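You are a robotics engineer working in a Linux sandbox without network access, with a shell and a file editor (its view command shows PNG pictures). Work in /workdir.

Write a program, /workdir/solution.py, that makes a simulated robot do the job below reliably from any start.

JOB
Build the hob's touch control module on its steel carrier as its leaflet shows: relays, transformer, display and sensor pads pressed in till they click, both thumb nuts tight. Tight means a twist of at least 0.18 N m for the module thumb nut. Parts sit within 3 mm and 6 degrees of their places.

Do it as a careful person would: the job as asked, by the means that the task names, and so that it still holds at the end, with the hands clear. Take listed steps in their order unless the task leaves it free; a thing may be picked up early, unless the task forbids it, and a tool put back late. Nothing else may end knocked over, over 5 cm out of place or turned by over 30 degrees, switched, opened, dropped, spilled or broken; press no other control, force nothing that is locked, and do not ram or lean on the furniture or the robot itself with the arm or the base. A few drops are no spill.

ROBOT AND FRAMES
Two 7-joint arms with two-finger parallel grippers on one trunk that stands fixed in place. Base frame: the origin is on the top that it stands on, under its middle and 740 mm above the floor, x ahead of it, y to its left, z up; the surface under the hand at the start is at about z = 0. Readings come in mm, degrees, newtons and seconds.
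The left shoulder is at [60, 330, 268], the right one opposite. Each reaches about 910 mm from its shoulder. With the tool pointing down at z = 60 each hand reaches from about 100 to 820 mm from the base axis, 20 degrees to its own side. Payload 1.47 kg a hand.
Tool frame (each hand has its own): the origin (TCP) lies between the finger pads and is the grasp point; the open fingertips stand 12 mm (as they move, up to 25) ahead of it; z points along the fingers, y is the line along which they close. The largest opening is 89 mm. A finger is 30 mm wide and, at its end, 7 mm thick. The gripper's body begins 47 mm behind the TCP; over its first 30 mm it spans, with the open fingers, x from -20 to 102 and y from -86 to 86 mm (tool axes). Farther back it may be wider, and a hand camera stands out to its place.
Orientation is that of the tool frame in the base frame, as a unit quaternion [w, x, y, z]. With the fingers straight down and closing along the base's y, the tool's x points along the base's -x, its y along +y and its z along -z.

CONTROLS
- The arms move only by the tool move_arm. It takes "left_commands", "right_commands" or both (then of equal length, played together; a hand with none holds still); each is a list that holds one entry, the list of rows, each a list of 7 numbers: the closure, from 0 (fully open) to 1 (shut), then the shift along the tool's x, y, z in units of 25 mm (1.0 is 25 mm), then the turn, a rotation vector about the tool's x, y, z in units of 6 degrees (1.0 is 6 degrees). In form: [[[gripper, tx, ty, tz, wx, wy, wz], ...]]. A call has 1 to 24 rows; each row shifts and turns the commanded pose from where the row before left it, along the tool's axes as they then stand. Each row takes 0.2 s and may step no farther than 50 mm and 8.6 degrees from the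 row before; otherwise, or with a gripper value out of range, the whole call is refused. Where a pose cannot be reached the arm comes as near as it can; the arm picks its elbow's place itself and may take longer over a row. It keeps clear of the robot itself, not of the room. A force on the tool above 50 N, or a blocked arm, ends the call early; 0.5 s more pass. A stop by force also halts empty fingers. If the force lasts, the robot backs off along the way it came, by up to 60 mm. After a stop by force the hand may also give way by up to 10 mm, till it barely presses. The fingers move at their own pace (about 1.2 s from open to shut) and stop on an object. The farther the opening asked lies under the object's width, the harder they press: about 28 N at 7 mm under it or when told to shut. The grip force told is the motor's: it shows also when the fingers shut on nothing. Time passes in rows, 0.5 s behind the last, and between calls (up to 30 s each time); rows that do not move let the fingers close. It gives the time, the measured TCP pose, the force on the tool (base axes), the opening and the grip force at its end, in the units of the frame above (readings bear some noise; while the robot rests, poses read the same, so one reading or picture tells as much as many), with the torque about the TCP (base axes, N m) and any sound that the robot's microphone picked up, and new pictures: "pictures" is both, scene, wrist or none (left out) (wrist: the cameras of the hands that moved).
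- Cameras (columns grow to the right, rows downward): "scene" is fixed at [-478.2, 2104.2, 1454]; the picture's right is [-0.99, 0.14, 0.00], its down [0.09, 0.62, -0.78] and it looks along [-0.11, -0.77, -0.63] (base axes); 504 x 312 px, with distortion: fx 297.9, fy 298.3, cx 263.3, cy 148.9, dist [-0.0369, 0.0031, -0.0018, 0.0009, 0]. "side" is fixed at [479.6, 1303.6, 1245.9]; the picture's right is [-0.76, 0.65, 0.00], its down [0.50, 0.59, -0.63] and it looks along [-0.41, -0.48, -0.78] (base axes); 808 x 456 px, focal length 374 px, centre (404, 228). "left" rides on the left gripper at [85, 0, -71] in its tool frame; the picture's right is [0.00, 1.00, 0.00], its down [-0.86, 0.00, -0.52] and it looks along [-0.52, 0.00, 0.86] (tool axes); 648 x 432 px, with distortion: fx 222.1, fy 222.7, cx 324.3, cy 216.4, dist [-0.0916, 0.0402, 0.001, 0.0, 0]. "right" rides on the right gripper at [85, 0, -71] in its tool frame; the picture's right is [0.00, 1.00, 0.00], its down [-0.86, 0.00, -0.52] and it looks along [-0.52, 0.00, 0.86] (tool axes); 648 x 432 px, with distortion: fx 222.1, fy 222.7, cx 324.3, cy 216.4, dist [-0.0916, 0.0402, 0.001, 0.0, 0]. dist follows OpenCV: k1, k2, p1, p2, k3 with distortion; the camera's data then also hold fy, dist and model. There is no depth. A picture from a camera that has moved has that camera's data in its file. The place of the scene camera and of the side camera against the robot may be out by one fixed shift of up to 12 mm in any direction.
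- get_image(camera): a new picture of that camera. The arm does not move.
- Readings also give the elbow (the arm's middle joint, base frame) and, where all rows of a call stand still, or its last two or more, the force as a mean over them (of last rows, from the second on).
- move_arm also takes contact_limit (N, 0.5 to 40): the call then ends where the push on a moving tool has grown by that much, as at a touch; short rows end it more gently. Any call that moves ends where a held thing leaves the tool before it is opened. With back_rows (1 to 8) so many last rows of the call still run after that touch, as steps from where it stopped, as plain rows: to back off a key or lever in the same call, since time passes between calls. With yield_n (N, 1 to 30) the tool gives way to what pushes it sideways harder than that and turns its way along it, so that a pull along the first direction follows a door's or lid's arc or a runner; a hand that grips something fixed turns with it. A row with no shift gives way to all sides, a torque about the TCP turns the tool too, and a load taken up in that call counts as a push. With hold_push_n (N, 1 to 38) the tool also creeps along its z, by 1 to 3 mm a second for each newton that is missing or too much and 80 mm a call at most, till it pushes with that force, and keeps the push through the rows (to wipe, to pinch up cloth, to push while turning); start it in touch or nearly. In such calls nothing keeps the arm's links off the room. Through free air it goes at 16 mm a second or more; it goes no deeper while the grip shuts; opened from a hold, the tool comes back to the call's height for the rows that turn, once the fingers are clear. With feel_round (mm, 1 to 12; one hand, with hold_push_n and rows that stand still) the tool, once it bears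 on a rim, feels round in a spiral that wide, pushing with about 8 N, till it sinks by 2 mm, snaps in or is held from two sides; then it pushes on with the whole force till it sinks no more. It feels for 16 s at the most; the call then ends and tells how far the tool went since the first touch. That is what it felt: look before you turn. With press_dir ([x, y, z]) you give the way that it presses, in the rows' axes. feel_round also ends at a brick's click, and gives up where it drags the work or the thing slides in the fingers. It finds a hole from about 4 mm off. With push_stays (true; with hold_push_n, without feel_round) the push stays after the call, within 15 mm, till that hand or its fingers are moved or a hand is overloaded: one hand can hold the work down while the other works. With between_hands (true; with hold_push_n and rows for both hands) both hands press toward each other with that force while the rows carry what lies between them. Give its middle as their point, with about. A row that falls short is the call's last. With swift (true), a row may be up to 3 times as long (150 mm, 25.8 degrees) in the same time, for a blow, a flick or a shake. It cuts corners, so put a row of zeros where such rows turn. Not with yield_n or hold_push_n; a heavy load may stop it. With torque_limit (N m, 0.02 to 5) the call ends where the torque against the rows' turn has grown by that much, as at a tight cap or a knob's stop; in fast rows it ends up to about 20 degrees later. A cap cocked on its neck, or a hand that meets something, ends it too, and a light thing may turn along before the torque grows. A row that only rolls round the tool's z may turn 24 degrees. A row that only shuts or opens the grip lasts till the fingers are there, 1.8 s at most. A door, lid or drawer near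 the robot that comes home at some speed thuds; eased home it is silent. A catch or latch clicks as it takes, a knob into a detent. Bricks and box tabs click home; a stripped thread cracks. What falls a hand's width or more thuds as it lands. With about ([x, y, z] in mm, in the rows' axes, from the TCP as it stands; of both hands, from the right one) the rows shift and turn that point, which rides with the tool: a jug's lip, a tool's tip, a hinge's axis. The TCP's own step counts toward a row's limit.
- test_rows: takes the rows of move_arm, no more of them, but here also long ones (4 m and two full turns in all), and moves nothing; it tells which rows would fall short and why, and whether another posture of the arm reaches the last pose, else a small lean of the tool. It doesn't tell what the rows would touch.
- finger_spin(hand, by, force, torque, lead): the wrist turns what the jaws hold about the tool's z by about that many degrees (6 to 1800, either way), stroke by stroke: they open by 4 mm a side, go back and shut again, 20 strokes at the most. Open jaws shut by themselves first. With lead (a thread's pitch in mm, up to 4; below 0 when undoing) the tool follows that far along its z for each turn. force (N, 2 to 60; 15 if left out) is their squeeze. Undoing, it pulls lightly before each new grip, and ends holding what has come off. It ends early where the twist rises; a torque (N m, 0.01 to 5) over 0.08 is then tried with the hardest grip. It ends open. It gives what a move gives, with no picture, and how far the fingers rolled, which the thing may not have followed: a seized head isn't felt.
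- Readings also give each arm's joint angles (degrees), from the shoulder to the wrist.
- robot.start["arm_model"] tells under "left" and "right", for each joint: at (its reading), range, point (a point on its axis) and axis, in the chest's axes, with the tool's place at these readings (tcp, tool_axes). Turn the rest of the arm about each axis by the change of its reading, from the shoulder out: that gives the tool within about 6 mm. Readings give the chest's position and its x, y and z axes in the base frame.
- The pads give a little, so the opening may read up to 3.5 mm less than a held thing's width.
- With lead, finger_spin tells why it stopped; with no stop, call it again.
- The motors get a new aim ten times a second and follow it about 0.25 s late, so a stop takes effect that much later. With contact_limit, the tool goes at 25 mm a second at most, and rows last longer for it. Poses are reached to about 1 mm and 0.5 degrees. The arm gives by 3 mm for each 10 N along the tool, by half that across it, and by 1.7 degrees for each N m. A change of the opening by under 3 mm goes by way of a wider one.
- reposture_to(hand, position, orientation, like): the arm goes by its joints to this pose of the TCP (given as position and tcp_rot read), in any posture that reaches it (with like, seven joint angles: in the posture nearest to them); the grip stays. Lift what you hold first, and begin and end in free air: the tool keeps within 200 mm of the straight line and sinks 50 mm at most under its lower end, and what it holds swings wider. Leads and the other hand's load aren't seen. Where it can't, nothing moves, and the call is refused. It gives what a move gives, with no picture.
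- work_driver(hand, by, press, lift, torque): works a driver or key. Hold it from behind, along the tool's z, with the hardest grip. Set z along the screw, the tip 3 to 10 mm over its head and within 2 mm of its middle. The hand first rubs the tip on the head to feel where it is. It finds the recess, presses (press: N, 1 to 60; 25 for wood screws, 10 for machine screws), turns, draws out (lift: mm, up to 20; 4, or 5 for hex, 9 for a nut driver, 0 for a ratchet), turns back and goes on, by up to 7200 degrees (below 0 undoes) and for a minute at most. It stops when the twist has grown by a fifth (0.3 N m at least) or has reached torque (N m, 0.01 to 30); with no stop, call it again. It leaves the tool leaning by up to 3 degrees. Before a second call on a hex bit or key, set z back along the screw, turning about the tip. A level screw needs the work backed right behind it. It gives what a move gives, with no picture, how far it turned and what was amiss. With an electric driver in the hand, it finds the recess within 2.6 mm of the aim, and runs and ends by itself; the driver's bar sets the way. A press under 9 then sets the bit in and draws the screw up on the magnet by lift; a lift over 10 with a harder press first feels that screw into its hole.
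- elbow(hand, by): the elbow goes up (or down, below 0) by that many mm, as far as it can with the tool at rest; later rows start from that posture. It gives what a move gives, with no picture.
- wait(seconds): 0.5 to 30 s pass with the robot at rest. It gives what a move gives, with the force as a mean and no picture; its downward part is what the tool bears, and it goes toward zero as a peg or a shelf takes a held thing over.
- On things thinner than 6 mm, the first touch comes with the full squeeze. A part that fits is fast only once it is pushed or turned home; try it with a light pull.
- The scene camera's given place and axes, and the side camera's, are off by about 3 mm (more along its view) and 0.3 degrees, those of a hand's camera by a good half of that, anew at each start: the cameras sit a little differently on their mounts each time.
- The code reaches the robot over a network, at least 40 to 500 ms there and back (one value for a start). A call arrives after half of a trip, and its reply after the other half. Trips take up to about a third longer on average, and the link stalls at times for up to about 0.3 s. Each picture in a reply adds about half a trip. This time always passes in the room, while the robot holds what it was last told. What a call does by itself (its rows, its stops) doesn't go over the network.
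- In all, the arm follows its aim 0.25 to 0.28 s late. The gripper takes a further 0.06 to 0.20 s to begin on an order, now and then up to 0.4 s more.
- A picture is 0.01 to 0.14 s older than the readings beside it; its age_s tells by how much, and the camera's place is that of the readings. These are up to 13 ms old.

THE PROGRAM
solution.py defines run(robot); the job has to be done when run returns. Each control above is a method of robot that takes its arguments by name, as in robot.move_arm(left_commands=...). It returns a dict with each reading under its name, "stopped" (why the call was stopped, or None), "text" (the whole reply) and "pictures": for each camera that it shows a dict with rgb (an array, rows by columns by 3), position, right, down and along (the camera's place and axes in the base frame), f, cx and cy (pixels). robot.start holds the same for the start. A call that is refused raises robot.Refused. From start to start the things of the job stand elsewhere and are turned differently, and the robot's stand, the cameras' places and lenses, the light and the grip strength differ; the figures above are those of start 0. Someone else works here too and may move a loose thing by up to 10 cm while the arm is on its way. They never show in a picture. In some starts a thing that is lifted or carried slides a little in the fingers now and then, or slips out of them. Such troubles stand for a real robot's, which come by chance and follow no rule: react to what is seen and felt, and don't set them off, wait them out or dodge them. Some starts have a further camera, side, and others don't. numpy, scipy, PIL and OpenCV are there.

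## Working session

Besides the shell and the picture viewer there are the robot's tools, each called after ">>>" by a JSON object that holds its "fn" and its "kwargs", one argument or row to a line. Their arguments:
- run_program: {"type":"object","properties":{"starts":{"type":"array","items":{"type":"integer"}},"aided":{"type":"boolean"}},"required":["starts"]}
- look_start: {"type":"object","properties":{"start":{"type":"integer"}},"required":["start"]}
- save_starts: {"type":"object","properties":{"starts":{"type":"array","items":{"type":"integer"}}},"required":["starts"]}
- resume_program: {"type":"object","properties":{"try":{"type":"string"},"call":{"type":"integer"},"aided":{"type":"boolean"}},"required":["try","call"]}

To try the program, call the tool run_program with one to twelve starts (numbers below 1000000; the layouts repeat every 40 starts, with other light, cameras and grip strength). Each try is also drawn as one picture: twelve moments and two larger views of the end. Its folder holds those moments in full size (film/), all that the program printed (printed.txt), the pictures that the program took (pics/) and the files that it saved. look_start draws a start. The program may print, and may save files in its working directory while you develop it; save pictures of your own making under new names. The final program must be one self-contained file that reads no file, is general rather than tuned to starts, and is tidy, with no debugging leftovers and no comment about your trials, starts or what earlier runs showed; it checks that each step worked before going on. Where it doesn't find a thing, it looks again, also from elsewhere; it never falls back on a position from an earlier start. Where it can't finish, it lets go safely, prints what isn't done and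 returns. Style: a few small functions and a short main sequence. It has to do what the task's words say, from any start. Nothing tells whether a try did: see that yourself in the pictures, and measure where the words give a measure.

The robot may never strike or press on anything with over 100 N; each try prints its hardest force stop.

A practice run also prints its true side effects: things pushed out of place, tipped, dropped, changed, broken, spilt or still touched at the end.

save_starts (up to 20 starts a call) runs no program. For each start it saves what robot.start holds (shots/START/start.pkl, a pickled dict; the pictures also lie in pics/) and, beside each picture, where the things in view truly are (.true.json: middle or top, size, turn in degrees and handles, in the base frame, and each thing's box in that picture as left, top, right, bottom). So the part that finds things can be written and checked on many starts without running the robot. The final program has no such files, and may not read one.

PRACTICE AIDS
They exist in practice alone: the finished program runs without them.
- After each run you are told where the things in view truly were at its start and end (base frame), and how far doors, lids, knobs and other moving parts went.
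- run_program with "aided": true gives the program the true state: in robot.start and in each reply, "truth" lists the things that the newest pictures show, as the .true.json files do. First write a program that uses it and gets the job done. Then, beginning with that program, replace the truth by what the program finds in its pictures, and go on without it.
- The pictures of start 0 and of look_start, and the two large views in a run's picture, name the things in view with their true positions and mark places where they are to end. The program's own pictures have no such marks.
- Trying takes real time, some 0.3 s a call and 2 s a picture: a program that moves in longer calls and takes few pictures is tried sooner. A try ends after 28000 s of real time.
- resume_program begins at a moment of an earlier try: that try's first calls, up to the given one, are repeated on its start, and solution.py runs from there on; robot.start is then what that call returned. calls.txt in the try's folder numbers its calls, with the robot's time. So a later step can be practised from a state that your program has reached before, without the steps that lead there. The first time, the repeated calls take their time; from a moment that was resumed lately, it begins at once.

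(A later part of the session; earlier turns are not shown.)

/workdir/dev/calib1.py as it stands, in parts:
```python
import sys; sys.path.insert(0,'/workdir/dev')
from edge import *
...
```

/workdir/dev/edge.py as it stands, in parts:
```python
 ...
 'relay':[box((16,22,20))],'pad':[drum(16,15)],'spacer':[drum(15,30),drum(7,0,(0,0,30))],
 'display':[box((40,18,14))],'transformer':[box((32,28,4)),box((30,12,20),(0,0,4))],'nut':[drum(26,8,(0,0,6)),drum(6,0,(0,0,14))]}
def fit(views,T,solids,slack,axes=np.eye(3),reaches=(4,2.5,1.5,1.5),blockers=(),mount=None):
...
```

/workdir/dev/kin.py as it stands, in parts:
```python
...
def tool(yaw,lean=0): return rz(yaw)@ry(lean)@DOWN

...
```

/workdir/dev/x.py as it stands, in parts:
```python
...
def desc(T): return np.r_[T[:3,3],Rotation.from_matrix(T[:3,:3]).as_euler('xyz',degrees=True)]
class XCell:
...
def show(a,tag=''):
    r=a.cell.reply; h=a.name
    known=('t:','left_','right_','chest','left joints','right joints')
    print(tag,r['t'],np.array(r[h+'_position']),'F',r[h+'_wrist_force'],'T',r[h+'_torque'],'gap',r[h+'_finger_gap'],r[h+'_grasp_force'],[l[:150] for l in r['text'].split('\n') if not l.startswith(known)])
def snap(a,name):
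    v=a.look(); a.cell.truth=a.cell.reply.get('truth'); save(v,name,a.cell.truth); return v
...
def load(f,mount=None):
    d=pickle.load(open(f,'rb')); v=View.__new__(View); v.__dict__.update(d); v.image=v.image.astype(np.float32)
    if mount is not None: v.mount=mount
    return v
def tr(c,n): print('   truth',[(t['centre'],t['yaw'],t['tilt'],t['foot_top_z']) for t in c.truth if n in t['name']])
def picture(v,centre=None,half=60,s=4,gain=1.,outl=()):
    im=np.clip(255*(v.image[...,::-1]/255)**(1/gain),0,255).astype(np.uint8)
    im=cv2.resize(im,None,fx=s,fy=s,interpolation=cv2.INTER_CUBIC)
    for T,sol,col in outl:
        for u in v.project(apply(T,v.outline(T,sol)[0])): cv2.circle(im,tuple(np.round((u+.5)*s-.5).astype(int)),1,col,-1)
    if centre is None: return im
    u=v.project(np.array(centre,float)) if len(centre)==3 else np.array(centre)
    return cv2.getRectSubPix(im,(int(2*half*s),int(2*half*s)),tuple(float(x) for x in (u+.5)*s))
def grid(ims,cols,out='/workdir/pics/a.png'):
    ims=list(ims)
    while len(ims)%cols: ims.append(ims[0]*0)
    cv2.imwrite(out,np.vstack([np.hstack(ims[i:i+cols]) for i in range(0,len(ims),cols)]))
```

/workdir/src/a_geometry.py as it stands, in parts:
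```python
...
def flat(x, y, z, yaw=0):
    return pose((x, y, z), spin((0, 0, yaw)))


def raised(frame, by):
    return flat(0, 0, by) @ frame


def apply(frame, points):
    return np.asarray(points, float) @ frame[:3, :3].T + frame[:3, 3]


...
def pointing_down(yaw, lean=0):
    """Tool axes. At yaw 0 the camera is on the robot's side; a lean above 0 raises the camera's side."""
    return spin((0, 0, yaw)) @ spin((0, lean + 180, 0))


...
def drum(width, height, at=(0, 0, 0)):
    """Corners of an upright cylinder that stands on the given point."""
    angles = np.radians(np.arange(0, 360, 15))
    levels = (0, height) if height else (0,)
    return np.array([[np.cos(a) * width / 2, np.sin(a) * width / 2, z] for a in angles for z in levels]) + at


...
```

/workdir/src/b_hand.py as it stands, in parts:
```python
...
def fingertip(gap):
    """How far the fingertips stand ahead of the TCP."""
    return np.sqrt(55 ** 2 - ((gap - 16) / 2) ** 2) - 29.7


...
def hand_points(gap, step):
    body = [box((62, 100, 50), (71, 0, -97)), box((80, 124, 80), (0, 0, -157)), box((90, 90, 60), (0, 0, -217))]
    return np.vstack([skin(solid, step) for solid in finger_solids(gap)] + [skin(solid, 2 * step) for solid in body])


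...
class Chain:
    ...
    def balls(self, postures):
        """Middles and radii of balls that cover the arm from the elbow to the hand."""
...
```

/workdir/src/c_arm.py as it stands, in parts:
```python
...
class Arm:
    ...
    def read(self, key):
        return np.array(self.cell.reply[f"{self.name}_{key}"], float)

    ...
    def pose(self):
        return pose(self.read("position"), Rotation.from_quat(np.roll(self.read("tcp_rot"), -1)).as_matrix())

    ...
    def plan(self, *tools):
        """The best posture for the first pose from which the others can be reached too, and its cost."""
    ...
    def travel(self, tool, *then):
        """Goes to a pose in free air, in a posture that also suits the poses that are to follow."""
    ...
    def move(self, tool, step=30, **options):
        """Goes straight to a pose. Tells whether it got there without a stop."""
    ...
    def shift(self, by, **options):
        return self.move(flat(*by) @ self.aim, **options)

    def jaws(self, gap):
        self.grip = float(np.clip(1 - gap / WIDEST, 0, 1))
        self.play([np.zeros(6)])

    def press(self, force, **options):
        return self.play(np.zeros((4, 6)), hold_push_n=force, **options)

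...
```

View /workdir/pics/a.png

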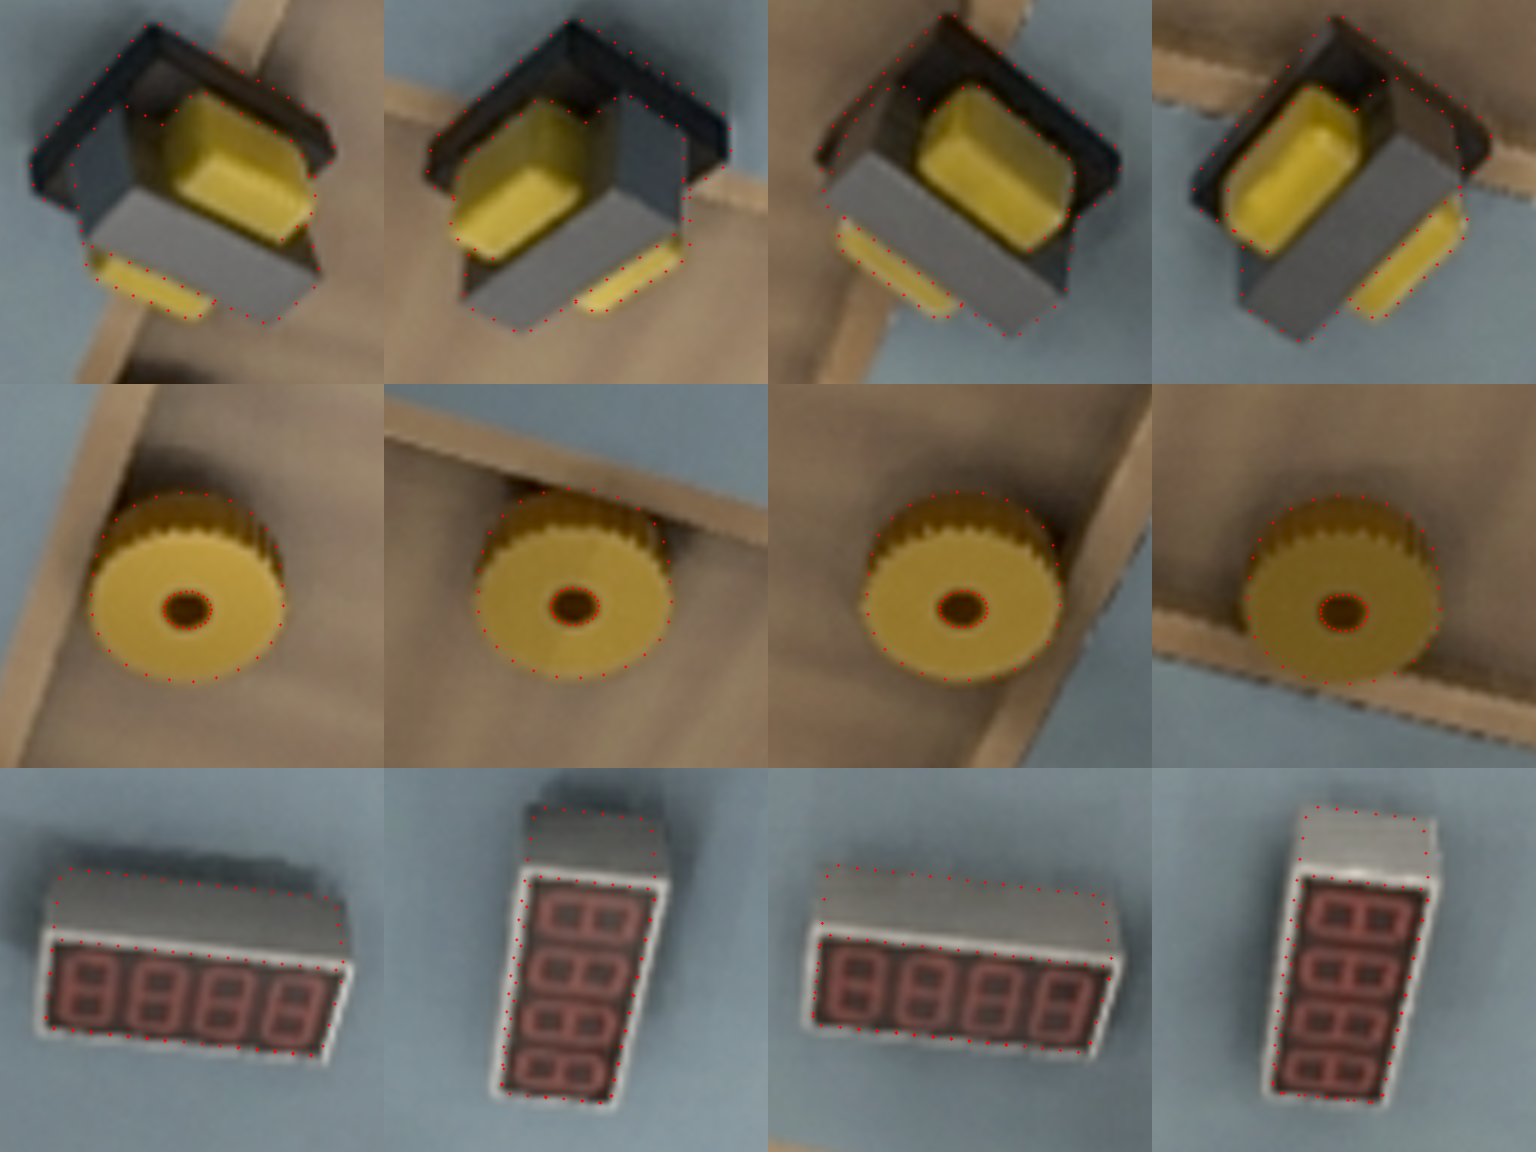

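```bash
cd /workdir; cat > dev/xs.py <<'E'
from x import *
RINGS=[drum(15,0,(x,0,0)) for x in (-104,104)]
PLATE=box((240,56,4),(0,0,-4))
MODEL={'power':[PLATE]+RINGS+[box((20.6,26.6,3),(x,0,0)) for x in (-75,-45,-15,15)]+[box((36.6,32.6,3),(60,0,0))],
 'touch':[PLATE]+RINGS+[drum(21,0,(x,0,0)) for x in (-70,-35,70)]+[box((44.6,22.6,3),(18,0,0))],
 'carrier':[box((269,89.5,0),(0,0,12)),box((249.5,67.3,3),(0,0,12)),box((69.5,12,12),(-70,-38,12))]+[drum(5.8,14,(x,0,60)) for x in (-104,104)],
 'relay':[box((16,22,20))],'pad':[drum(16,15)],'spacer':[drum(15,30),drum(7,0,(0,0,30))],
 'display':[box((37.5,15.4,0),(0,0,14))],'transformer':[box((31.5,27.5,6)),box((31.5,10.3,18),(0,0,6)),box((18,25.2,12),(0,0,8.4))],'nut':[drum(26.3,9,(0,0,5)),drum(6.5,0,(0,0,14))]}
M0=pickle.load(open('/workdir/runs/010_start0/state.pkl','rb'))[0]
M0['left']=np.array([0,0,1.,0,0,0])
def cell(robot):
    c=XCell(robot)
    for a in c.arms: a.mount[:]=M0[a.name]
    return c
def above(T,z=None):
    low=apply(T,hand_points(40,100))[:,2].min()
    return raised(T,max(20,(z or 110)-low))
def down(a,T):
    a.move(raised(T,12)); e=(a.pose-a.aim)[:3,3]; 
    a.move(flat(-e[0],-e[1],0)@T,step=6,contact_limit=6)
def take(a,T,width,tag=''):
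    a.jaws(width+14); a.travel(above(T),T); down(a,T); a.jaws(0); show(a,'grip '+tag); P=a.pose; a.move(above(T,125)); return P
def put(a,T,width,tag=''):
    a.travel(above(T,125),T); a.move(raised(T,10)); a.move(raised(T,-4),step=4,contact_limit=2); show(a,'put '+tag); a.jaws(width+14); a.move(above(T))
def close_looks(a,p,tag,yaws=(19,139,259),lean=-5,d=170):
    vs=[]
    for k,yaw in enumerate(yaws):
        Rt=pointing_down(yaw,lean); cam=pose((0,0,0),Rt)@CAMERA
        pos=np.array(p)-cam[:3,2]*d-cam[:3,3]; pos[2]=max(pos[2],112)
        try: a.travel(pose(pos,Rt)); vs.append(snap(a,f'{tag}{k}'))
        except Trouble as e: print(tag,yaw,e)
    return vs
def insert(a,goal,held,width,tag,yaws=(0,180),force=10,first=5,err=(0,0)):
    opts=[flat(*err,0)@goal@flat(0,0,0,y)@inv(held) for y in yaws]
    T=min(opts,key=lambda T:a.plan(above(T,125),T)[1])
    a.travel(above(T,125),T); a.move(raised(T,first+8)); e=(a.pose-a.aim)[:3,3]; a.move(flat(-e[0],-e[1],0)@raised(T,first+4),step=5); snap(a,tag+'_hover'); print('seat tcp',T[:3,3])
    a.shift((0,0,-first-7),step=3,contact_limit=3); show(a,tag+' touch')
    a.press(force,feel_round=4); show(a,tag+' feel'); snap(a,tag+'_in')
    return T
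E
cat > solution.py <<'E'
import sys; sys.path.insert(0,'/workdir/dev')
from xs import *
def run(robot):
    c=cell(robot); L,R=c.arms
    B=flat(365.5,106.3,28,164.3)
    # lying relay, top presumably toward 109: grip with the camera on the bottom's side -> upside down
    Rt=pointing_down(109,-10)
    T=pose(np.array((223.3,-17.3,8))-Rt@(0,0,fingertip(22)-3.3),Rt)
    P=take(R,T,22,'lying'); snap(R,'lying_held')
    Rt=pointing_down(90,65); T=pose(np.array((200,110,12))-Rt@(0,0,fingertip(22)-3.3),Rt)
    put(R,T,22); vs=close_looks(R,(200,110,10),'flipped',(0,90,180,270)); tr(c,'relay')
    T,q=fit(vs,flat(200,110,0,90),MODEL['relay'],(5,5,.1,.1,.1,5),reaches=(10,6,4,2,1.5)); print(desc(T),q)
    G=T@pose((0,0,6+fingertip(22)),pointing_down(0)); P=take(R,G,22); held=inv(P)@T
    insert(R,B@flat(-15,0,-1),held,22,'relay'); R.press(25); show(R,'harder'); snap(R,'x'); tr(c,'relay')
    R.jaws(34); R.shift((0,0,70))
    # transformer
    T=pose((308.15,-41.78,9.3),Rotation.from_euler('xyz',(-3.1,9.02,69.24),degrees=True).as_matrix())
    g=pose((0,0,9+fingertip(26)),pointing_down(0)); P=take(R,T@g,28,'trafo'); snap(R,'trafo_held')
    T=flat(200,110,0,90); put(R,T@g,28,'trafo'); vs=close_looks(R,(200,110,10),'trafo',(0,90,180,270)); tr(c,'transf')
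    T,q=fit(vs,T,MODEL['transformer'],(5,5,.1,.1,.1,5),reaches=(6,4,2,1.5)); print(desc(T),q)
    P=take(R,T@g,28); held=inv(P)@T
    insert(R,B@flat(60,0,-1),held,28,'trafo',err=(1.5,1.5)); tr(c,'transf'); R.press(25); show(R,'harder'); snap(R,'x'); tr(c,'transf')
    R.jaws(40); R.shift((0,0,70))
E
tail -1 runs/013_start0/calls.txt
```

```text
117 224.0 s move_arm
```

>>> {"fn": "resume_program", "kwargs": {
  "try": "013_start0",
  "call": 70,
  "aided": true
}}

```text
start 0: the program crashed; ended at 145 s after 7 calls; force stops 0; side effects: tm relay is still touched; picture: runs/014_start0/film.png
truly, at the start (base frame, mm): module carrier middle [366.0, 106.0, 37.0], turned 164.0 degrees; brown power board middle [319.0, 430.0, 28.0], turned -89.0 degrees; green touch board middle [429.0, 432.0, 29.0], turned -89.0 degrees; white spacer middle [347.0, 254.0, 15.0], turned 169.0 degrees; white spacer middle [302.0, -295.0, 15.0], turned 32.0 degrees; blue relay middle [179.0, -171.0, 10.0], turned -115.0 degrees; blue relay middle [440.0, -340.0, 10.0], turned -56.0 degrees; blue relay middle [223.0, -17.0, 8.0], turned -161.0 degrees; small transformer middle [308.0, -40.0, 21.0], turned 69.0 degrees; digit display middle [277.0, -128.0, 16.0], turned -79.0 degrees; sensor pad middle [188.0, 4.0, 8.0], turned -71.0 degrees; sensor pad middle [459.0, -202.0, 8.0], turned -55.0 degrees; sensor pad middle [485.0, -36.0, 8.0], turned 101.0 degrees; module thumb nut middle [457.0, -91.0, 8.0], turned 168.0 degrees; module thumb nut middle [376.0, -21.0, 7.0], turned 13.0 degrees; leaflet middle [625.0, -267.0, 133.0], turned -90.0 degrees
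truly, at the end (base frame, mm): module carrier middle [365.0, 106.0, 37.0], turned 164.0 degrees; brown power board middle [366.0, 106.0, 28.0], turned 164.0 degrees; green touch board middle [429.0, 432.0, 29.0], turned -89.0 degrees; white spacer middle [347.0, 254.0, 15.0], turned 169.0 degrees; blue relay middle [179.0, -171.0, 10.0], turned -115.0 degrees; blue relay middle [409.0, 94.0, 37.0], turned 165.0 degrees; blue relay middle [225.0, -19.0, 130.0], turned 157.0 degrees; blue relay middle [150.0, -53.0, 10.0], turned -71.0 degrees; small transformer middle [308.0, -40.0, 21.0], turned 69.0 degrees; digit display middle [277.0, -128.0, 16.0], turned -79.0 degrees; sensor pad middle [188.0, 4.0, 8.0], turned -71.0 degrees; sensor pad middle [485.0, -36.0, 8.0], turned 101.0 degrees; module thumb nut middle [376.0, -21.0, 7.0], turned 13.0 degrees; kit board with a blue mat middle [334.0, -160.0, 11.0], turned -90.0 degrees; ribbed kit board middle [379.0, 431.0, 12.0], turned -89.0 degrees; green work shorts middle [344.0, 781.0, 32.0]
grip lying 141.8 [222.7 -19.8  30.1] F [-0.9, -0.4, 0.7] T [0.02, -0.02, 0.03] gap 21.9 28.2 []
Traceback (most recent call last):
  File "solution.py", line 11, in run
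    put(R,T,22); vs=close_looks(R,(200,110,10),'flipped',(0,90,180,270)); tr(c,'relay')
    ~~~^^^^^^^^
  File "/workdir/dev/xs.py", line 24, in put
    a.travel(above(T,125),T); a.move(raised(T,10)); a.move(raised(T,-4),step=4,contact_limit=2); show(a,'put '+tag); a.jaws(width+14); a.move(above(T))
    ~~~~~~~~^^^^^^^^^^^^^^^^
  File "/workdir/src/c_arm.py", line 103, in travel
    raise Trouble(f"the {self.name} arm cannot reach {tool[:3, 3].round()}")
x.Trouble: the right arm cannot reach [200. 130. 149.]
```

```bash
cd /workdir; python - <<'E'
import sys; sys.path.insert(0,'dev')
from xs import *
class Rb: start=pickle.load(open('shots/0/start.pkl','rb'))
c=cell(Rb); L,R=c.arms
t=time.time()
for a,p in ((R,(200,110)),(R,(200,-100)),(R,(350,-100)),(R,(350,-300)),(R,(450,-200)),(R,(300,100)),(L,(200,110)),(L,(200,-100)),(L,(350,-100)),(L,(350,100)),(L,(150,-30))):
    row=[]
    for yaw in range(0,360,30):
        Rt=pointing_down(yaw,68); T=pose(np.array((*p,12))-Rt@(0,0,22),Rt)
        q,cost=a.plan(above(T,125),T); row.append('%4.1f'%cost)
    print(a.name,p,*row)
print((time.time()-t)/132)
Rt=pointing_down(180,68); T=pose(np.array((350,-100,12))-Rt@(0,0,22),Rt); q,_=R.plan(T); print(q,R.chain.balls(q[None]))
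E
```

```text
right (200, 110)  3.1  4.1  inf  inf  inf  inf  inf  inf 10.8  7.2  5.7  2.7
right (200, -100)  3.3  3.1  3.6  4.8  inf  inf  inf  inf  inf  inf  inf  4.9
right (350, -100)  inf  inf  4.8  6.1  5.9  7.9  7.5  inf  inf  7.9  5.0  inf
right (350, -300)  inf  inf  3.3  5.2  6.8  inf  inf  inf  inf  inf  inf  inf
right (450, -200)  inf  inf  inf  3.4  4.2  7.1  7.6 11.2  9.0  inf  inf  inf
right (300, 100)  inf  inf  inf  inf  8.7  6.8  inf  7.9  inf  5.7  3.8  3.8
left (200, 110)  2.5  2.4  3.8  inf  inf  inf  6.7  inf  inf  4.7  3.6  3.0
left (200, -100)  3.0  2.7  5.8  7.9  9.3  inf  inf  inf  inf  inf  inf  3.8
left (350, -100)  inf  inf  3.1  5.1  inf  4.8  7.0  5.3  6.6  inf  inf  inf
left (350, 100)  inf  inf  2.8  5.7  8.8  inf  7.6  7.9  5.8  5.1  4.7  inf
left (150, -30)  2.5  2.8  8.1  inf  inf  inf  inf  8.6  inf  5.9  3.8  2.9
0.05202436808383826
[  11.86   36.6    54.39  160.07 -117.33   95.15  169.07] (array([[[ 246.14, -247.33,  484.95],
        [ 187.43, -180.89,  333.4 ],
        [ 128.72, -114.45,  181.86],
        [ 190.71, -100.  ,   76.36],
        [ 274.06, -100.  ,   69.64]]]), array([125,  85,  95,  55,  90]))
```

```bash
cd /workdir; python - <<'E'
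s=open('solution.py').read()
s=s.replace("pointing_down(90,65); T=pose(np.array((200,110,12))","pointing_down(75,65); T=pose(np.array((365,-220,21))").replace("(200,110,10),'flipped',(0,90,180,270)","(365,-220,19),'flipped',(75,165,255,345)").replace("flat(200,110,0,90),MODEL['relay']","flat(365,-220,9,75),MODEL['relay']")
open('solution.py','w').write(s)
E
```

```text
(no output)
```

>>> {"fn": "resume_program", "kwargs": {
  "try": "013_start0",
  "call": 70,
  "aided": true
}}

```text
start 0: the program ran to its end; ended at 284 s after 79 calls; force stops 0; side effects: none; picture: runs/015_start0/film.png
truly, at the start (base frame, mm): module carrier middle [366.0, 106.0, 37.0], turned 164.0 degrees; brown power board middle [319.0, 430.0, 28.0], turned -89.0 degrees; green touch board middle [429.0, 432.0, 29.0], turned -89.0 degrees; white spacer middle [347.0, 254.0, 15.0], turned 169.0 degrees; white spacer middle [302.0, -295.0, 15.0], turned 32.0 degrees; blue relay middle [179.0, -171.0, 10.0], turned -115.0 degrees; blue relay middle [440.0, -340.0, 10.0], turned -56.0 degrees; blue relay middle [223.0, -17.0, 8.0], turned -161.0 degrees; small transformer middle [308.0, -40.0, 21.0], turned 69.0 degrees; digit display middle [277.0, -128.0, 16.0], turned -79.0 degrees; sensor pad middle [188.0, 4.0, 8.0], turned -71.0 degrees; sensor pad middle [459.0, -202.0, 8.0], turned -55.0 degrees; sensor pad middle [485.0, -36.0, 8.0], turned 101.0 degrees; module thumb nut middle [457.0, -91.0, 8.0], turned 168.0 degrees; module thumb nut middle [376.0, -21.0, 7.0], turned 13.0 degrees; leaflet middle [625.0, -267.0, 133.0], turned -90.0 degrees
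truly, at the end (base frame, mm): module carrier middle [365.0, 106.0, 37.0], turned 164.0 degrees; brown power board middle [364.0, 107.0, 28.0], turned 164.0 degrees; green touch board middle [429.0, 432.0, 29.0], turned -89.0 degrees; white spacer middle [347.0, 254.0, 15.0], turned 169.0 degrees; blue relay middle [179.0, -171.0, 10.0], turned -115.0 degrees; blue relay middle [408.0, 94.0, 37.0], turned 165.0 degrees; blue relay middle [379.0, 103.0, 37.0], turned 164.0 degrees; blue relay middle [150.0, -53.0, 10.0], turned -71.0 degrees; small transformer middle [307.0, 123.0, 39.0], turned 164.0 degrees; digit display middle [277.0, -128.0, 16.0], turned -79.0 degrees; sensor pad middle [188.0, 4.0, 8.0], turned -71.0 degrees; module thumb nut middle [457.0, -91.0, 8.0], turned 168.0 degrees; module thumb nut middle [376.0, -21.0, 7.0], turned 13.0 degrees; kit board with a blue mat middle [334.0, -160.0, 11.0], turned -90.0 degrees; leaflet middle [625.0, 160.0, 133.0], turned -90.0 degrees; ribbed kit board middle [379.0, 431.0, 12.0], turned -89.0 degrees
0, 37.0], 165.0, 0, [27.0, 47.0]), ([367.0, -217.0, 19.0], 75.0, 180, [9.0, 29.0]), ([150.0, -53.0, 10.0], -71.0, 0, [0.0, 20.0])]
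[ 366.55 -216.77    9.83   -0.01    0.03   74.93] 0.708029197080292
grip  180.2 [ 366.2 -215.1   41.7] F [0.6, 0.0, -0.5] T [0.01, 0.02, 0.01] gap 22.2 28.1 []
seat tcp [378.28 101.91  58.87]
relay touch 190.2 [377.3 100.1  63.5] F [0.0, 0.1, 0.5] T [0.01, -0.01, 0.0] gap 22.2 27.8 ["stopped in row 3 (right hand): the force on the tool changed by as much as was asked; the commanded pose now lies on the row's line, as far along as t"]
relay feel 200.2 [380.6 103.8  59.4] F [-0.6, -0.7, 2.8] T [-0.01, -0.02, -0.02] gap 22.2 27.9 ['the right tool went since the first touch: [2.6, 2.0, -3.9]', 'stopped in row 4 (right hand): it sank and bears again, or is held from two sides; the commanded pose is now the measured one']
harder 202.6 [380.9 104.3  58.9] F [-9.5, -12.3, 28.1] T [-0.36, 0.18, -0.04] gap 22.2 27.7 []
   truth [([179.0, -171.0, 10.0], -115.0, 0, [0.0, 20.0]), ([410.0, 95.0, 37.0], 165.0, 0, [27.0, 47.0]), ([382.0, 104.0, 37.0], 164.0, 179, [26.0, 47.0]), ([150.0, -53.0, 10.0], -71.0, 0, [0.0, 20.0])]
grip trafo 216.6 [307.3 -36.3  44.4] F [-0.2, 0.3, -0.1] T [0.0, 0.01, -0.02] gap 25.6 28.1 []
put trafo 225.9 [198.7 109.8  35.7] F [0.0, -0.2, 0.0] T [0.03, 0.0, -0.02] gap 25.6 27.5 ["stopped in row 4 (right hand): the force on the tool changed by as much as was asked; the commanded pose now lies on the row's line, as far along as t"]
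   truth [([199.0, 110.0, 12.0], 90.0, 0, [0.0, 24.0])]
[198.9  110.21   1.07   0.     0.    90.14] 0.7883435582822086
grip  260.9 [198.7 110.3  36. ] F [0.8, -0.9, 2.3] T [-0.02, -0.04, -0.02] gap 26.1 27.7 []
seat tcp [309.1  123.86  61.93]
trafo touch 269.9 [309.7 123.4  66.9] F [-0.2, 0.2, -0.2] T [-0.01, -0.01, 0.02] gap 26.1 27.8 ["stopped in row 3 (right hand): the force on the tool changed by as much as was asked; the commanded pose now lies on the row's line, as far along as t"]
trafo feel 277.0 [306.4 122.   63.1] F [0.6, -0.9, 0.5] T [0.03, 0.04, -0.02] gap 26.1 28.3 ['the right tool went since the first touch: [-3.7, -2.1, -3.8]', 'heard: snap', 'stopped in row 4 (right hand): it sank and bears again, or is held from two sides; the commanded pose is now the measured one']
   truth [([306.0, 122.0, 39.0], 164.0, 0, [27.0, 51.0])]
harder 279.4 [307.3 123.9  62.9] F [-4.8, -9.2, 26.8] T [-0.33, 0.21, -0.02] gap 26.1 27.3 []
   truth [([307.0, 124.0, 39.0], 164.0, 0, [27.0, 51.0])]
```

```bash
cd /workdir; d=$(ls -d runs/* | tail -1); echo $d; cat $d/printed.txt | cut -c1-330
```

```text
runs/015_start0
grip lying 141.9 [223.6 -21.1  29.9] F [-0.3, -0.2, 0.9] T [-0.01, 0.0, 0.01] gap 22.1 27.6 []
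put  151.0 [ 371.6 -202.2   33.6] F [0.1, -0.8, 1.4] T [0.01, -0.01, 0.03] gap 22.1 28.2 ["stopped in row 4 (right hand): the force on the tool changed by as much as was asked; the commanded pose now lies on the row's line, as far along as t"]
   truth [([179.0, -171.0, 10.0], -115.0, 0, [0.0, 20.0]), ([409.0, 94.0, 37.0], 165.0, 0, [27.0, 47.0]), ([367.0, -217.0, 19.0], 75.0, 180, [9.0, 29.0]), ([150.0, -53.0, 10.0], -71.0, 0, [0.0, 20.0])]
[ 366.55 -216.77    9.83   -0.01    0.03   74.93] 0.708029197080292
grip  180.2 [ 366.2 -215.1   41.7] F [0.6, 0.0, -0.5] T [0.01, 0.02, 0.01] gap 22.2 28.1 []
seat tcp [378.28 101.91  58.87]
relay touch 190.2 [377.3 100.1  63.5] F [0.0, 0.1, 0.5] T [0.01, -0.01, 0.0] gap 22.2 27.8 ["stopped in row 3 (right hand): the force on the tool changed by as much as was asked; the commanded pose now lies on the row's line, as far along as t"]
relay feel 200.2 [380.6 103.8  59.4] F [-0.6, -0.7, 2.8] T [-0.01, -0.02, -0.02] gap 22.2 27.9 ['the right tool went since the first touch: [2.6, 2.0, -3.9]', 'stopped in row 4 (right hand): it sank and bears again, or is held from two sides; the commanded pose is now the measured one']
harder 202.6 [380.9 104.3  58.9] F [-9.5, -12.3, 28.1] T [-0.36, 0.18, -0.04] gap 22.2 27.7 []
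   truth [([179.0, -171.0, 10.0], -115.0, 0, [0.0, 20.0]), ([410.0, 95.0, 37.0], 165.0, 0, [27.0, 47.0]), ([382.0, 104.0, 37.0], 164.0, 179, [26.0, 47.0]), ([150.0, -53.0, 10.0], -71.0, 0, [0.0, 20.0])]
grip trafo 216.6 [307.3 -36.3  44.4] F [-0.2, 0.3, -0.1] T [0.0, 0.01, -0.02] gap 25.6 28.1 []
put trafo 225.9 [198.7 109.8  35.7] F [0.0, -0.2, 0.0] T [0.03, 0.0, -0.02] gap 25.6 27.5 ["stopped in row 4 (right hand): the force on the tool changed by as much as was asked; the commanded pose now lies on the row's line, as far along as t"]
   truth [([199.0, 110.0, 12.0], 90.0, 0, [0.0, 24.0])]
[198.9  110.21   1.07   0.     0.    90.14] 0.7883435582822086
grip  260.9 [198.7 110.3  36. ] F [0.8, -0.9, 2.3] T [-0.02, -0.04, -0.02] gap 26.1 27.7 []
seat tcp [309.1  123.86  61.93]
trafo touch 269.9 [309.7 123.4  66.9] F [-0.2, 0.2, -0.2] T [-0.01, -0.01, 0.02] gap 26.1 27.8 ["stopped in row 3 (right hand): the force on the tool changed by as much as was asked; the commanded pose now lies on the row's line, as far along as t"]
trafo feel 277.0 [306.4 122.   63.1] F [0.6, -0.9, 0.5] T [0.03, 0.04, -0.02] gap 26.1 28.3 ['the right tool went since the first touch: [-3.7, -2.1, -3.8]', 'heard: snap', 'stopped in row 4 (right hand): it sank and bears again, or is held from two sides; the commanded pose is now the measured one']
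   truth [([306.0, 122.0, 39.0], 164.0, 0, [27.0, 51.0])]
harder 279.4 [307.3 123.9  62.9] F [-4.8, -9.2, 26.8] T [-0.33, 0.21, -0.02] gap 26.1 27.3 []
   truth [([307.0, 124.0, 39.0], 164.0, 0, [27.0, 51.0])]
```

```bash
cd /workdir
cat > solution.py <<'E'
import sys; sys.path.insert(0,'/workdir/dev')
from xs import *
def run(robot):
    c=cell(robot); L,R=c.arms
    C=flat(365.3,106,0,164.2)
    for a,p,x,yaw,err in ((R,(302,-295),-104,180,(1.5,1.5)),(L,(347,254),104,180,(-1,2))):
        T=flat(*p,0,yaw); g=pose((0,0,14+fingertip(15)),pointing_down(0)); P=take(a,T@g,15,'spacer'); snap(a,f'spacer_held{x}'); held=inv(P)@T
        G=insert(a,C@flat(x,0,70),held,15,f'spacer{x}',yaws=range(0,360,60),force=5,first=4,err=err); tr(c,'spacer')
        a.move(pose(np.r_[a.aim[:2,3],G[2,3]-44],a.aim[:3,:3]),step=5,contact_limit=8); show(a,'down'); snap(a,f'spacer_down{x}'); tr(c,'spacer'); tr(c,'carrier')
        a.jaws(30); a.shift((0,0,80))
    T=flat(429,432,28,-89); g=pose((0,0,-7+fingertip(56)),pointing_down(0))
    o=min((T@flat(0,0,0,y)@g for y in (0,180)),key=lambda t:L.plan(t)[1])
    P=take(L,o,56,'green'); v=snap(L,'green_held'); held=inv(P)@T
    T2,q=fit([v],v.tool@held,MODEL['touch'],(2,2,2,1,1,1)); held=inv(v.tool)@T2; print(desc(held),q)
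    G=insert(L,C@flat(0,0,74),held,56,'green',yaws=(0,),force=8,first=4); tr(c,'green t')
    L.press(8); show(L,'more'); snap(L,'green_in2'); tr(c,'green t'); tr(c,'carrier')
    L.jaws(70); L.shift((0,0,80)); snap(L,'green_done'); tr(c,'green t')
E
tail -1 runs/015_start0/calls.txt
```

```text
149 283.9 s move_arm
```

>>> {"fn": "resume_program", "kwargs": {
  "try": "015_start0",
  "call": 149,
  "aided": true
}}

```text
start 0: the program ran to its end; ended at 408 s after 56 calls; force stops 0; side effects: none; picture: runs/016_start0/film.png
truly, at the start (base frame, mm): module carrier middle [366.0, 106.0, 37.0], turned 164.0 degrees; brown power board middle [319.0, 430.0, 28.0], turned -89.0 degrees; green touch board middle [429.0, 432.0, 29.0], turned -89.0 degrees; white spacer middle [347.0, 254.0, 15.0], turned 169.0 degrees; white spacer middle [302.0, -295.0, 15.0], turned 32.0 degrees; blue relay middle [179.0, -171.0, 10.0], turned -115.0 degrees; blue relay middle [440.0, -340.0, 10.0], turned -56.0 degrees; blue relay middle [223.0, -17.0, 8.0], turned -161.0 degrees; small transformer middle [308.0, -40.0, 21.0], turned 69.0 degrees; digit display middle [277.0, -128.0, 16.0], turned -79.0 degrees; sensor pad middle [188.0, 4.0, 8.0], turned -71.0 degrees; sensor pad middle [459.0, -202.0, 8.0], turned -55.0 degrees; sensor pad middle [485.0, -36.0, 8.0], turned 101.0 degrees; module thumb nut middle [457.0, -91.0, 8.0], turned 168.0 degrees; module thumb nut middle [376.0, -21.0, 7.0], turned 13.0 degrees; leaflet middle [625.0, -267.0, 133.0], turned -90.0 degrees
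truly, at the end (base frame, mm): module carrier middle [364.0, 110.0, 37.0], turned 164.0 degrees; brown power board middle [365.0, 110.0, 28.0], turned 164.0 degrees; green touch board middle [363.0, 110.0, 62.0], turned 165.0 degrees; blue relay middle [179.0, -171.0, 10.0], turned -115.0 degrees; blue relay middle [408.0, 98.0, 37.0], turned 165.0 degrees; blue relay middle [379.0, 106.0, 37.0], turned 164.0 degrees; blue relay middle [150.0, -53.0, 10.0], turned -71.0 degrees; small transformer middle [308.0, 127.0, 39.0], turned 164.0 degrees; digit display middle [277.0, -128.0, 16.0], turned -79.0 degrees; sensor pad middle [188.0, 4.0, 8.0], turned -71.0 degrees; sensor pad middle [459.0, -202.0, 8.0], turned -55.0 degrees; sensor pad middle [485.0, -36.0, 8.0], turned 101.0 degrees; module thumb nut middle [457.0, -91.0, 8.0], turned 168.0 degrees; module thumb nut middle [376.0, -21.0, 7.0], turned 13.0 degrees; leaflet middle [625.0, 160.0, 133.0], turned -90.0 degrees; kit board with a blue mat middle [334.0, -160.0, 11.0], turned -90.0 degrees
 was asked; the commanded pose now lies on the row's line, as far along as t"]
spacer-104 feel 317.3 [466.6  78.   66.8] F [0.0, -1.0, 0.7] T [-0.01, 0.01, 0.0] gap 14.1 28.3 ['the right tool went since the first touch: [0.6, -4.4, -46.8]', 'stopped in row 4 (right hand): it sank and bears again, or is held from two sides; the commanded pose is now the measured one']
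   truth [([347.0, 254.0, 15.0], 169.0, 0, [0.0, 30.0]), ([466.0, 78.0, 42.0], 71.0, 2, [27.0, 58.0])]
down 319.5 [466.7  78.1  66.8] F [0.0, 0.0, 3.4] T [-0.02, 0.0, 0.0] gap 14.1 27.9 []
   truth [([347.0, 254.0, 15.0], 169.0, 0, [0.0, 30.0]), ([466.0, 78.0, 42.0], 71.0, 2, [27.0, 58.0])]
   truth [([365.0, 106.0, 37.0], 164.0, 0, [0.0, 74.0])]
grip spacer 333.2 [345.9 252.9  38.6] F [-0.2, 0.4, 0.3] T [-0.03, 0.03, -0.02] gap 14.8 27.7 []
seat tcp [262.89 137.11 108.6 ]
spacer104 touch 342.7 [263.5 136.8 112.7] F [0.8, 0.3, 0.1] T [-0.01, -0.04, -0.01] gap 14.8 27.9 ["stopped in row 3 (left hand): the force on the tool changed by as much as was asked; the commanded pose now lies on the row's line, as far along as th"]
spacer104 feel 357.3 [264.8 137.   65.6] F [0.1, -2.5, 1.6] T [0.05, 0.02, -0.02] gap 14.8 27.4 ['the left tool went since the first touch: [0.7, 0.8, 0.0]', 'stopped in row 4 (left hand): it sank and bears again, or is held from two sides; the commanded pose is now the measured one']
   truth [([265.0, 136.0, 42.0], 92.0, 0, [27.0, 57.0]), ([466.0, 78.0, 42.0], 70.0, 0, [27.0, 57.0])]
down 359.3 [265.3 136.9  65.6] F [-0.7, -0.1, 2.8] T [0.0, 0.02, 0.0] gap 14.8 27.7 []
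   truth [([265.0, 136.0, 42.0], 92.0, 0, [27.0, 57.0]), ([466.0, 78.0, 42.0], 70.0, 0, [27.0, 57.0])]
   truth [([365.0, 106.0, 37.0], 164.0, 0, [0.0, 74.0])]
grip green 371.9 [429.4 432.5  41.5] F [0.2, -0.1, 0.3] T [-0.02, -0.04, 0.01] gap 55.8 27.1 []
[  0.2   -0.2   13.84 179.75   0.1   -0.04] 0.9887640449438202
seat tcp [365.54 106.2   87.84]
green touch 382.7 [365.6 106.   85.8] F [0.5, -0.7, -0.7] T [-0.02, 0.01, -0.03] gap 55.8 26.9 []
green feel 400.5 [363.8 110.1  73.4] F [4.0, 0.0, 5.8] T [0.08, 0.15, -0.67] gap 55.8 27.3 ['the left tool went since the first touch: [-2.4, 4.6, -1.2]']
   truth [([363.0, 110.0, 62.0], 165.0, 0, [57.0, 67.0])]
more 402.9 [363.8 110.1  73.4] F [1.4, 0.0, 9.0] T [0.04, 0.01, -0.54] gap 55.8 27.7 []
   truth [([363.0, 110.0, 62.0], 165.0, 0, [57.0, 67.0])]
   truth [([364.0, 110.0, 37.0], 164.0, 0, [0.0, 74.0])]
   truth [([363.0, 110.0, 62.0], 165.0, 0, [57.0, 67.0])]
```

```bash
cd /workdir
cat > solution.py <<'E'
import sys; sys.path.insert(0,'/workdir/dev')
from xs import *
def run(robot):
    c=cell(robot); L,R=c.arms
    C=flat(364.3,110,0,164.2)
    a=R
    g=pose((0,0,10+fingertip(26)),pointing_down(0)); take(a,flat(376.3,-21,0,90)@g,26,'nut'); put(a,flat(200,110,0,90)@g,26)
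    vs=close_looks(a,(200,110,7),'nut',(0,90,180)); T,q=fit(vs,flat(200,110,0,90),MODEL['nut'],(4,4,1,.1,.1,.1),reaches=(6,4,2,1.5)); print(desc(T),q); T[2,3]=0
    g=pose((0,0,5+fingertip(26)),pointing_down(0)); P=take(a,T@g,26,'nut'); held=inv(P)@T; v=snap(a,'nut_held')
    T2,q=fit([v],v.tool@held,MODEL['nut'],(2,2,.5,.1,.1,.1)); print(desc(held),desc(inv(v.tool)@T2),q)
    G=C@flat(104,0,74,0)@inv(held); G=min((C@flat(104,0,74,y)@inv(held) for y in range(0,360,30)),key=lambda t:a.plan(t)[1])
    a.travel(raised(G,40),G); a.move(raised(G,8)); e=(a.pose-a.aim)[:3,3]; a.move(flat(-e[0],-e[1],0)@raised(G,5),step=5); snap(a,'nut_hover'); print('top tcp',G[:3,3]); tr(c,'nut')
    a.shift((0,0,-12),step=3,contact_limit=3); show(a,'touch'); snap(a,'nut_touch'); tr(c,'nut')
    a.press(5,feel_round=3); show(a,'feel'); snap(a,'nut_feel'); tr(c,'nut'); tr(c,'carrier'); print(a.joints)
    t=time.time()
    c.reply=robot.finger_spin(hand=a.name,by=720,force=15,torque=0.25,lead=1.0); show(a,'spin'); print(time.time()-t,a.joints); a.aim=a.pose; a.grip=1-a.gap/89; snap(a,'nut_spin'); tr(c,'nut'); tr(c,'carrier')
E
tail -1 runs/016_start0/calls.txt
```

```text
205 407.9 s move_arm
```

>>> {"fn": "resume_program", "kwargs": {
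  "try": "016_start0",
  "call": 205,
  "aided": true
}}

```text
start 0: the program ran to its end; ended at 476 s after 38 calls; force stops 0; side effects: tm carrier is still touched; picture: runs/017_start0/film.png
truly, at the start (base frame, mm): module carrier middle [366.0, 106.0, 37.0], turned 164.0 degrees; brown power board middle [319.0, 430.0, 28.0], turned -89.0 degrees; green touch board middle [429.0, 432.0, 29.0], turned -89.0 degrees; white spacer middle [347.0, 254.0, 15.0], turned 169.0 degrees; white spacer middle [302.0, -295.0, 15.0], turned 32.0 degrees; blue relay middle [179.0, -171.0, 10.0], turned -115.0 degrees; blue relay middle [440.0, -340.0, 10.0], turned -56.0 degrees; blue relay middle [223.0, -17.0, 8.0], turned -161.0 degrees; small transformer middle [308.0, -40.0, 21.0], turned 69.0 degrees; digit display middle [277.0, -128.0, 16.0], turned -79.0 degrees; sensor pad middle [188.0, 4.0, 8.0], turned -71.0 degrees; sensor pad middle [459.0, -202.0, 8.0], turned -55.0 degrees; sensor pad middle [485.0, -36.0, 8.0], turned 101.0 degrees; module thumb nut middle [457.0, -91.0, 8.0], turned 168.0 degrees; module thumb nut middle [376.0, -21.0, 7.0], turned 13.0 degrees; leaflet middle [625.0, -267.0, 133.0], turned -90.0 degrees
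truly, at the end (base frame, mm): module carrier middle [363.0, 108.0, 37.0], turned 164.0 degrees; brown power board middle [364.0, 108.0, 28.0], turned 164.0 degrees; green touch board middle [364.0, 108.0, 62.0], turned 164.0 degrees; blue relay middle [179.0, -171.0, 10.0], turned -115.0 degrees; blue relay middle [407.0, 95.0, 37.0], turned 165.0 degrees; blue relay middle [378.0, 103.0, 37.0], turned 164.0 degrees; blue relay middle [150.0, -53.0, 10.0], turned -71.0 degrees; digit display middle [277.0, -128.0, 16.0], turned -79.0 degrees; sensor pad middle [188.0, 4.0, 8.0], turned -71.0 degrees; sensor pad middle [459.0, -202.0, 8.0], turned -55.0 degrees; module thumb nut middle [457.0, -91.0, 8.0], turned 168.0 degrees; module thumb nut middle [211.0, 112.0, 7.0], turned 24.0 degrees; kit board with a blue mat middle [334.0, -160.0, 11.0], turned -90.0 degrees; ribbed kit board middle [379.0, 431.0, 12.0], turned -89.0 degrees; leaflet middle [625.0, 160.0, 133.0], turned -90.0 degrees; grey work shorts middle [104.0, 789.0, 34.0]
grip nut 407.2 [376.1 -19.3  36.1] F [-1.1, -0.3, 2.8] T [0.0, 0.01, 0.03] gap 25.3 28.3 []
put  413.8 [200.5 111.4  36.2] F [-0.1, -0.4, 0.5] T [-0.03, -0.04, 0.0] gap 25.3 27.9 ["stopped in row 5 (right hand): the force on the tool changed by as much as was asked; the commanded pose now lies on the row's line, as far along as t"]
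[200.55 109.26   0.9    0.01  -0.    90.  ] 0.92
grip nut 443.9 [198.9 110.1  38.2] F [-2.3, -1.2, 7.5] T [-0.01, 0.12, 0.0] gap 0.0 20.3 []
[   0.85   -1.54   38.2  -179.83    0.   -179.84] [   0.47   -1.79   38.19 -179.83    0.   -179.84] 0.4
top tcp [262.42 138.73 112.2 ]
   truth [([457.0, -91.0, 8.0], 168.0, 12, [-2.0, 18.0]), ([211.0, 112.0, 7.0], 24.0, 0, [0.0, 14.0])]
touch 452.5 [262.  138.5 105.8] F [0.5, 0.1, 0.5] T [0.0, 0.02, 0.01] gap 0.0 22.2 []
   truth [([457.0, -91.0, 8.0], 168.0, 12, [-2.0, 18.0]), ([211.0, 112.0, 7.0], 24.0, 0, [0.0, 14.0])]
feel 471.5 [258.4 140.3  98.3] F [0.9, -1.1, 5.4] T [-0.06, -0.09, 0.0] gap 0.0 23.0 ['the right tool went since the first touch: [-3.9, 1.0, 0.0]']
   truth [([457.0, -91.0, 8.0], 168.0, 12, [-2.0, 18.0]), ([211.0, 112.0, 7.0], 24.0, 0, [0.0, 14.0])]
   truth [([363.0, 108.0, 37.0], 164.0, 0, [0.0, 74.0])]
[ 71.9  17.2  -4.9 117.9   1.5  44.8 141.8]
spin 474.6 [258.4 140.2  98.4] F [0.5, 0.1, 0.4] T [-0.02, 0.01, -0.01] gap 0.0 22.8 ['fingers rolled: 0.0', 'strokes: 0', 'stopped: the jaws are shut, and hold nothing']
3.534782648086548 [ 71.8  17.2  -4.8 117.9   1.6  44.8 141.6]
   truth [([457.0, -91.0, 8.0], 168.0, 12, [-2.0, 18.0]), ([211.0, 112.0, 7.0], 24.0, 0, [0.0, 14.0])]
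   truth [([363.0, 108.0, 37.0], 164.0, 0, [0.0, 74.0])]
```

```bash
cd /workdir; python - <<'E'
import sys; sys.path.insert(0,'dev')
from xs import *
ims=[]
for k in range(3):
    v=load(f'runs/017_start0/nut{k}.pk'); print(v.gap,[(t['centre'],t['tilt']) for t in v.truth if 'nut' in t['name']]); ims.append(picture(v,(200,110,7),100,2.5,1.3))
grid(ims,3)
E
sed -n 205,235p runs/017_start0/calls.txt | tr '\n' ';'
```

```text
40.0 [([457.0, -91.0, 8.0], 12), ([200.0, 109.0, 7.0], 0)]
40.0 [([457.0, -91.0, 8.0], 12), ([200.0, 109.0, 7.0], 0)]
40.0 [([457.0, -91.0, 8.0], 12), ([200.0, 109.0, 7.0], 0)]
205 392.7 s move_arm;206 394.3 s move_arm;207 396.9 s reposture_to;208 399.4 s reposture_to;209 402.9 s reposture_to;210 404.3 s move_arm;211 405.8 s move_arm;212 407.2 s move_arm;213 408.9 s move_arm;214 410.5 s reposture_to;215 412.2 s move_arm;216 413.8 s move_arm;217 415.0 s move_arm;218 416.7 s move_arm;219 422.6 s reposture_to;220 423.4 s move_arm;221 427.3 s reposture_to;222 430.2 s reposture_to;223 431.0 s move_arm;224 432.9 s reposture_to;225 434.6 s reposture_to;226 435.4 s move_arm;227 436.6 s move_arm;228 439.4 s reposture_to;229 441.1 s move_arm;230 442.4 s move_arm;231 443.9 s move_arm;232 444.7 s move_arm;233 445.6 s move_arm;234 447.3 s reposture_to;235 448.6 s move_arm;
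```

View /workdir/pics/a.png

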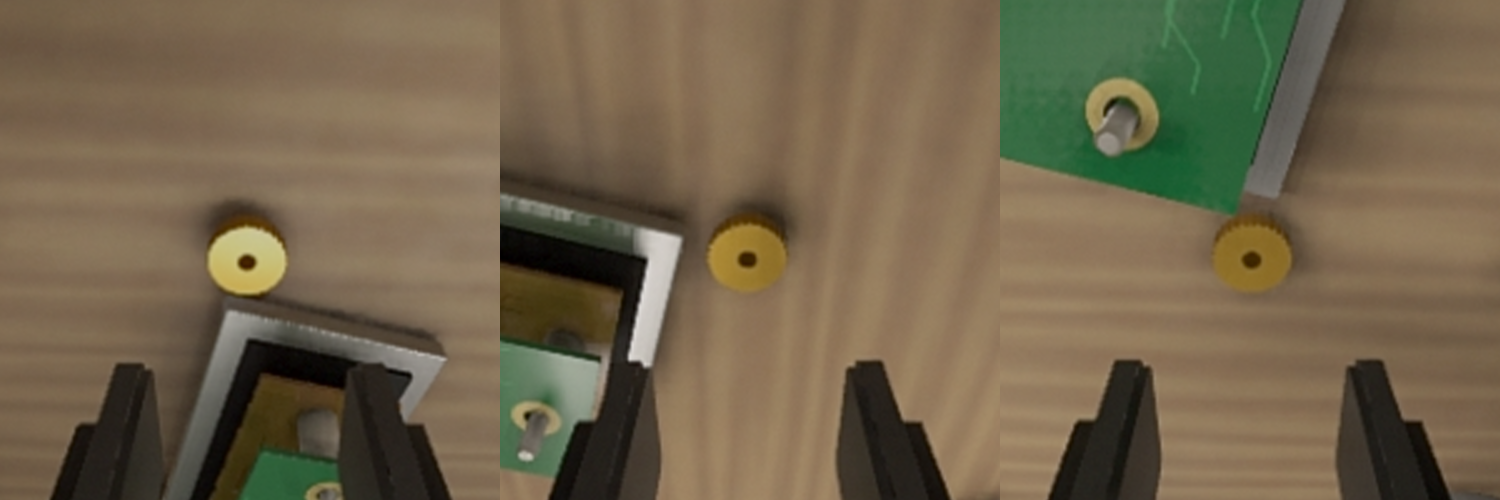

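```bash
cd /workdir; sed -i 's/200,110/160,130/g' solution.py
```

```text
(no output)
```

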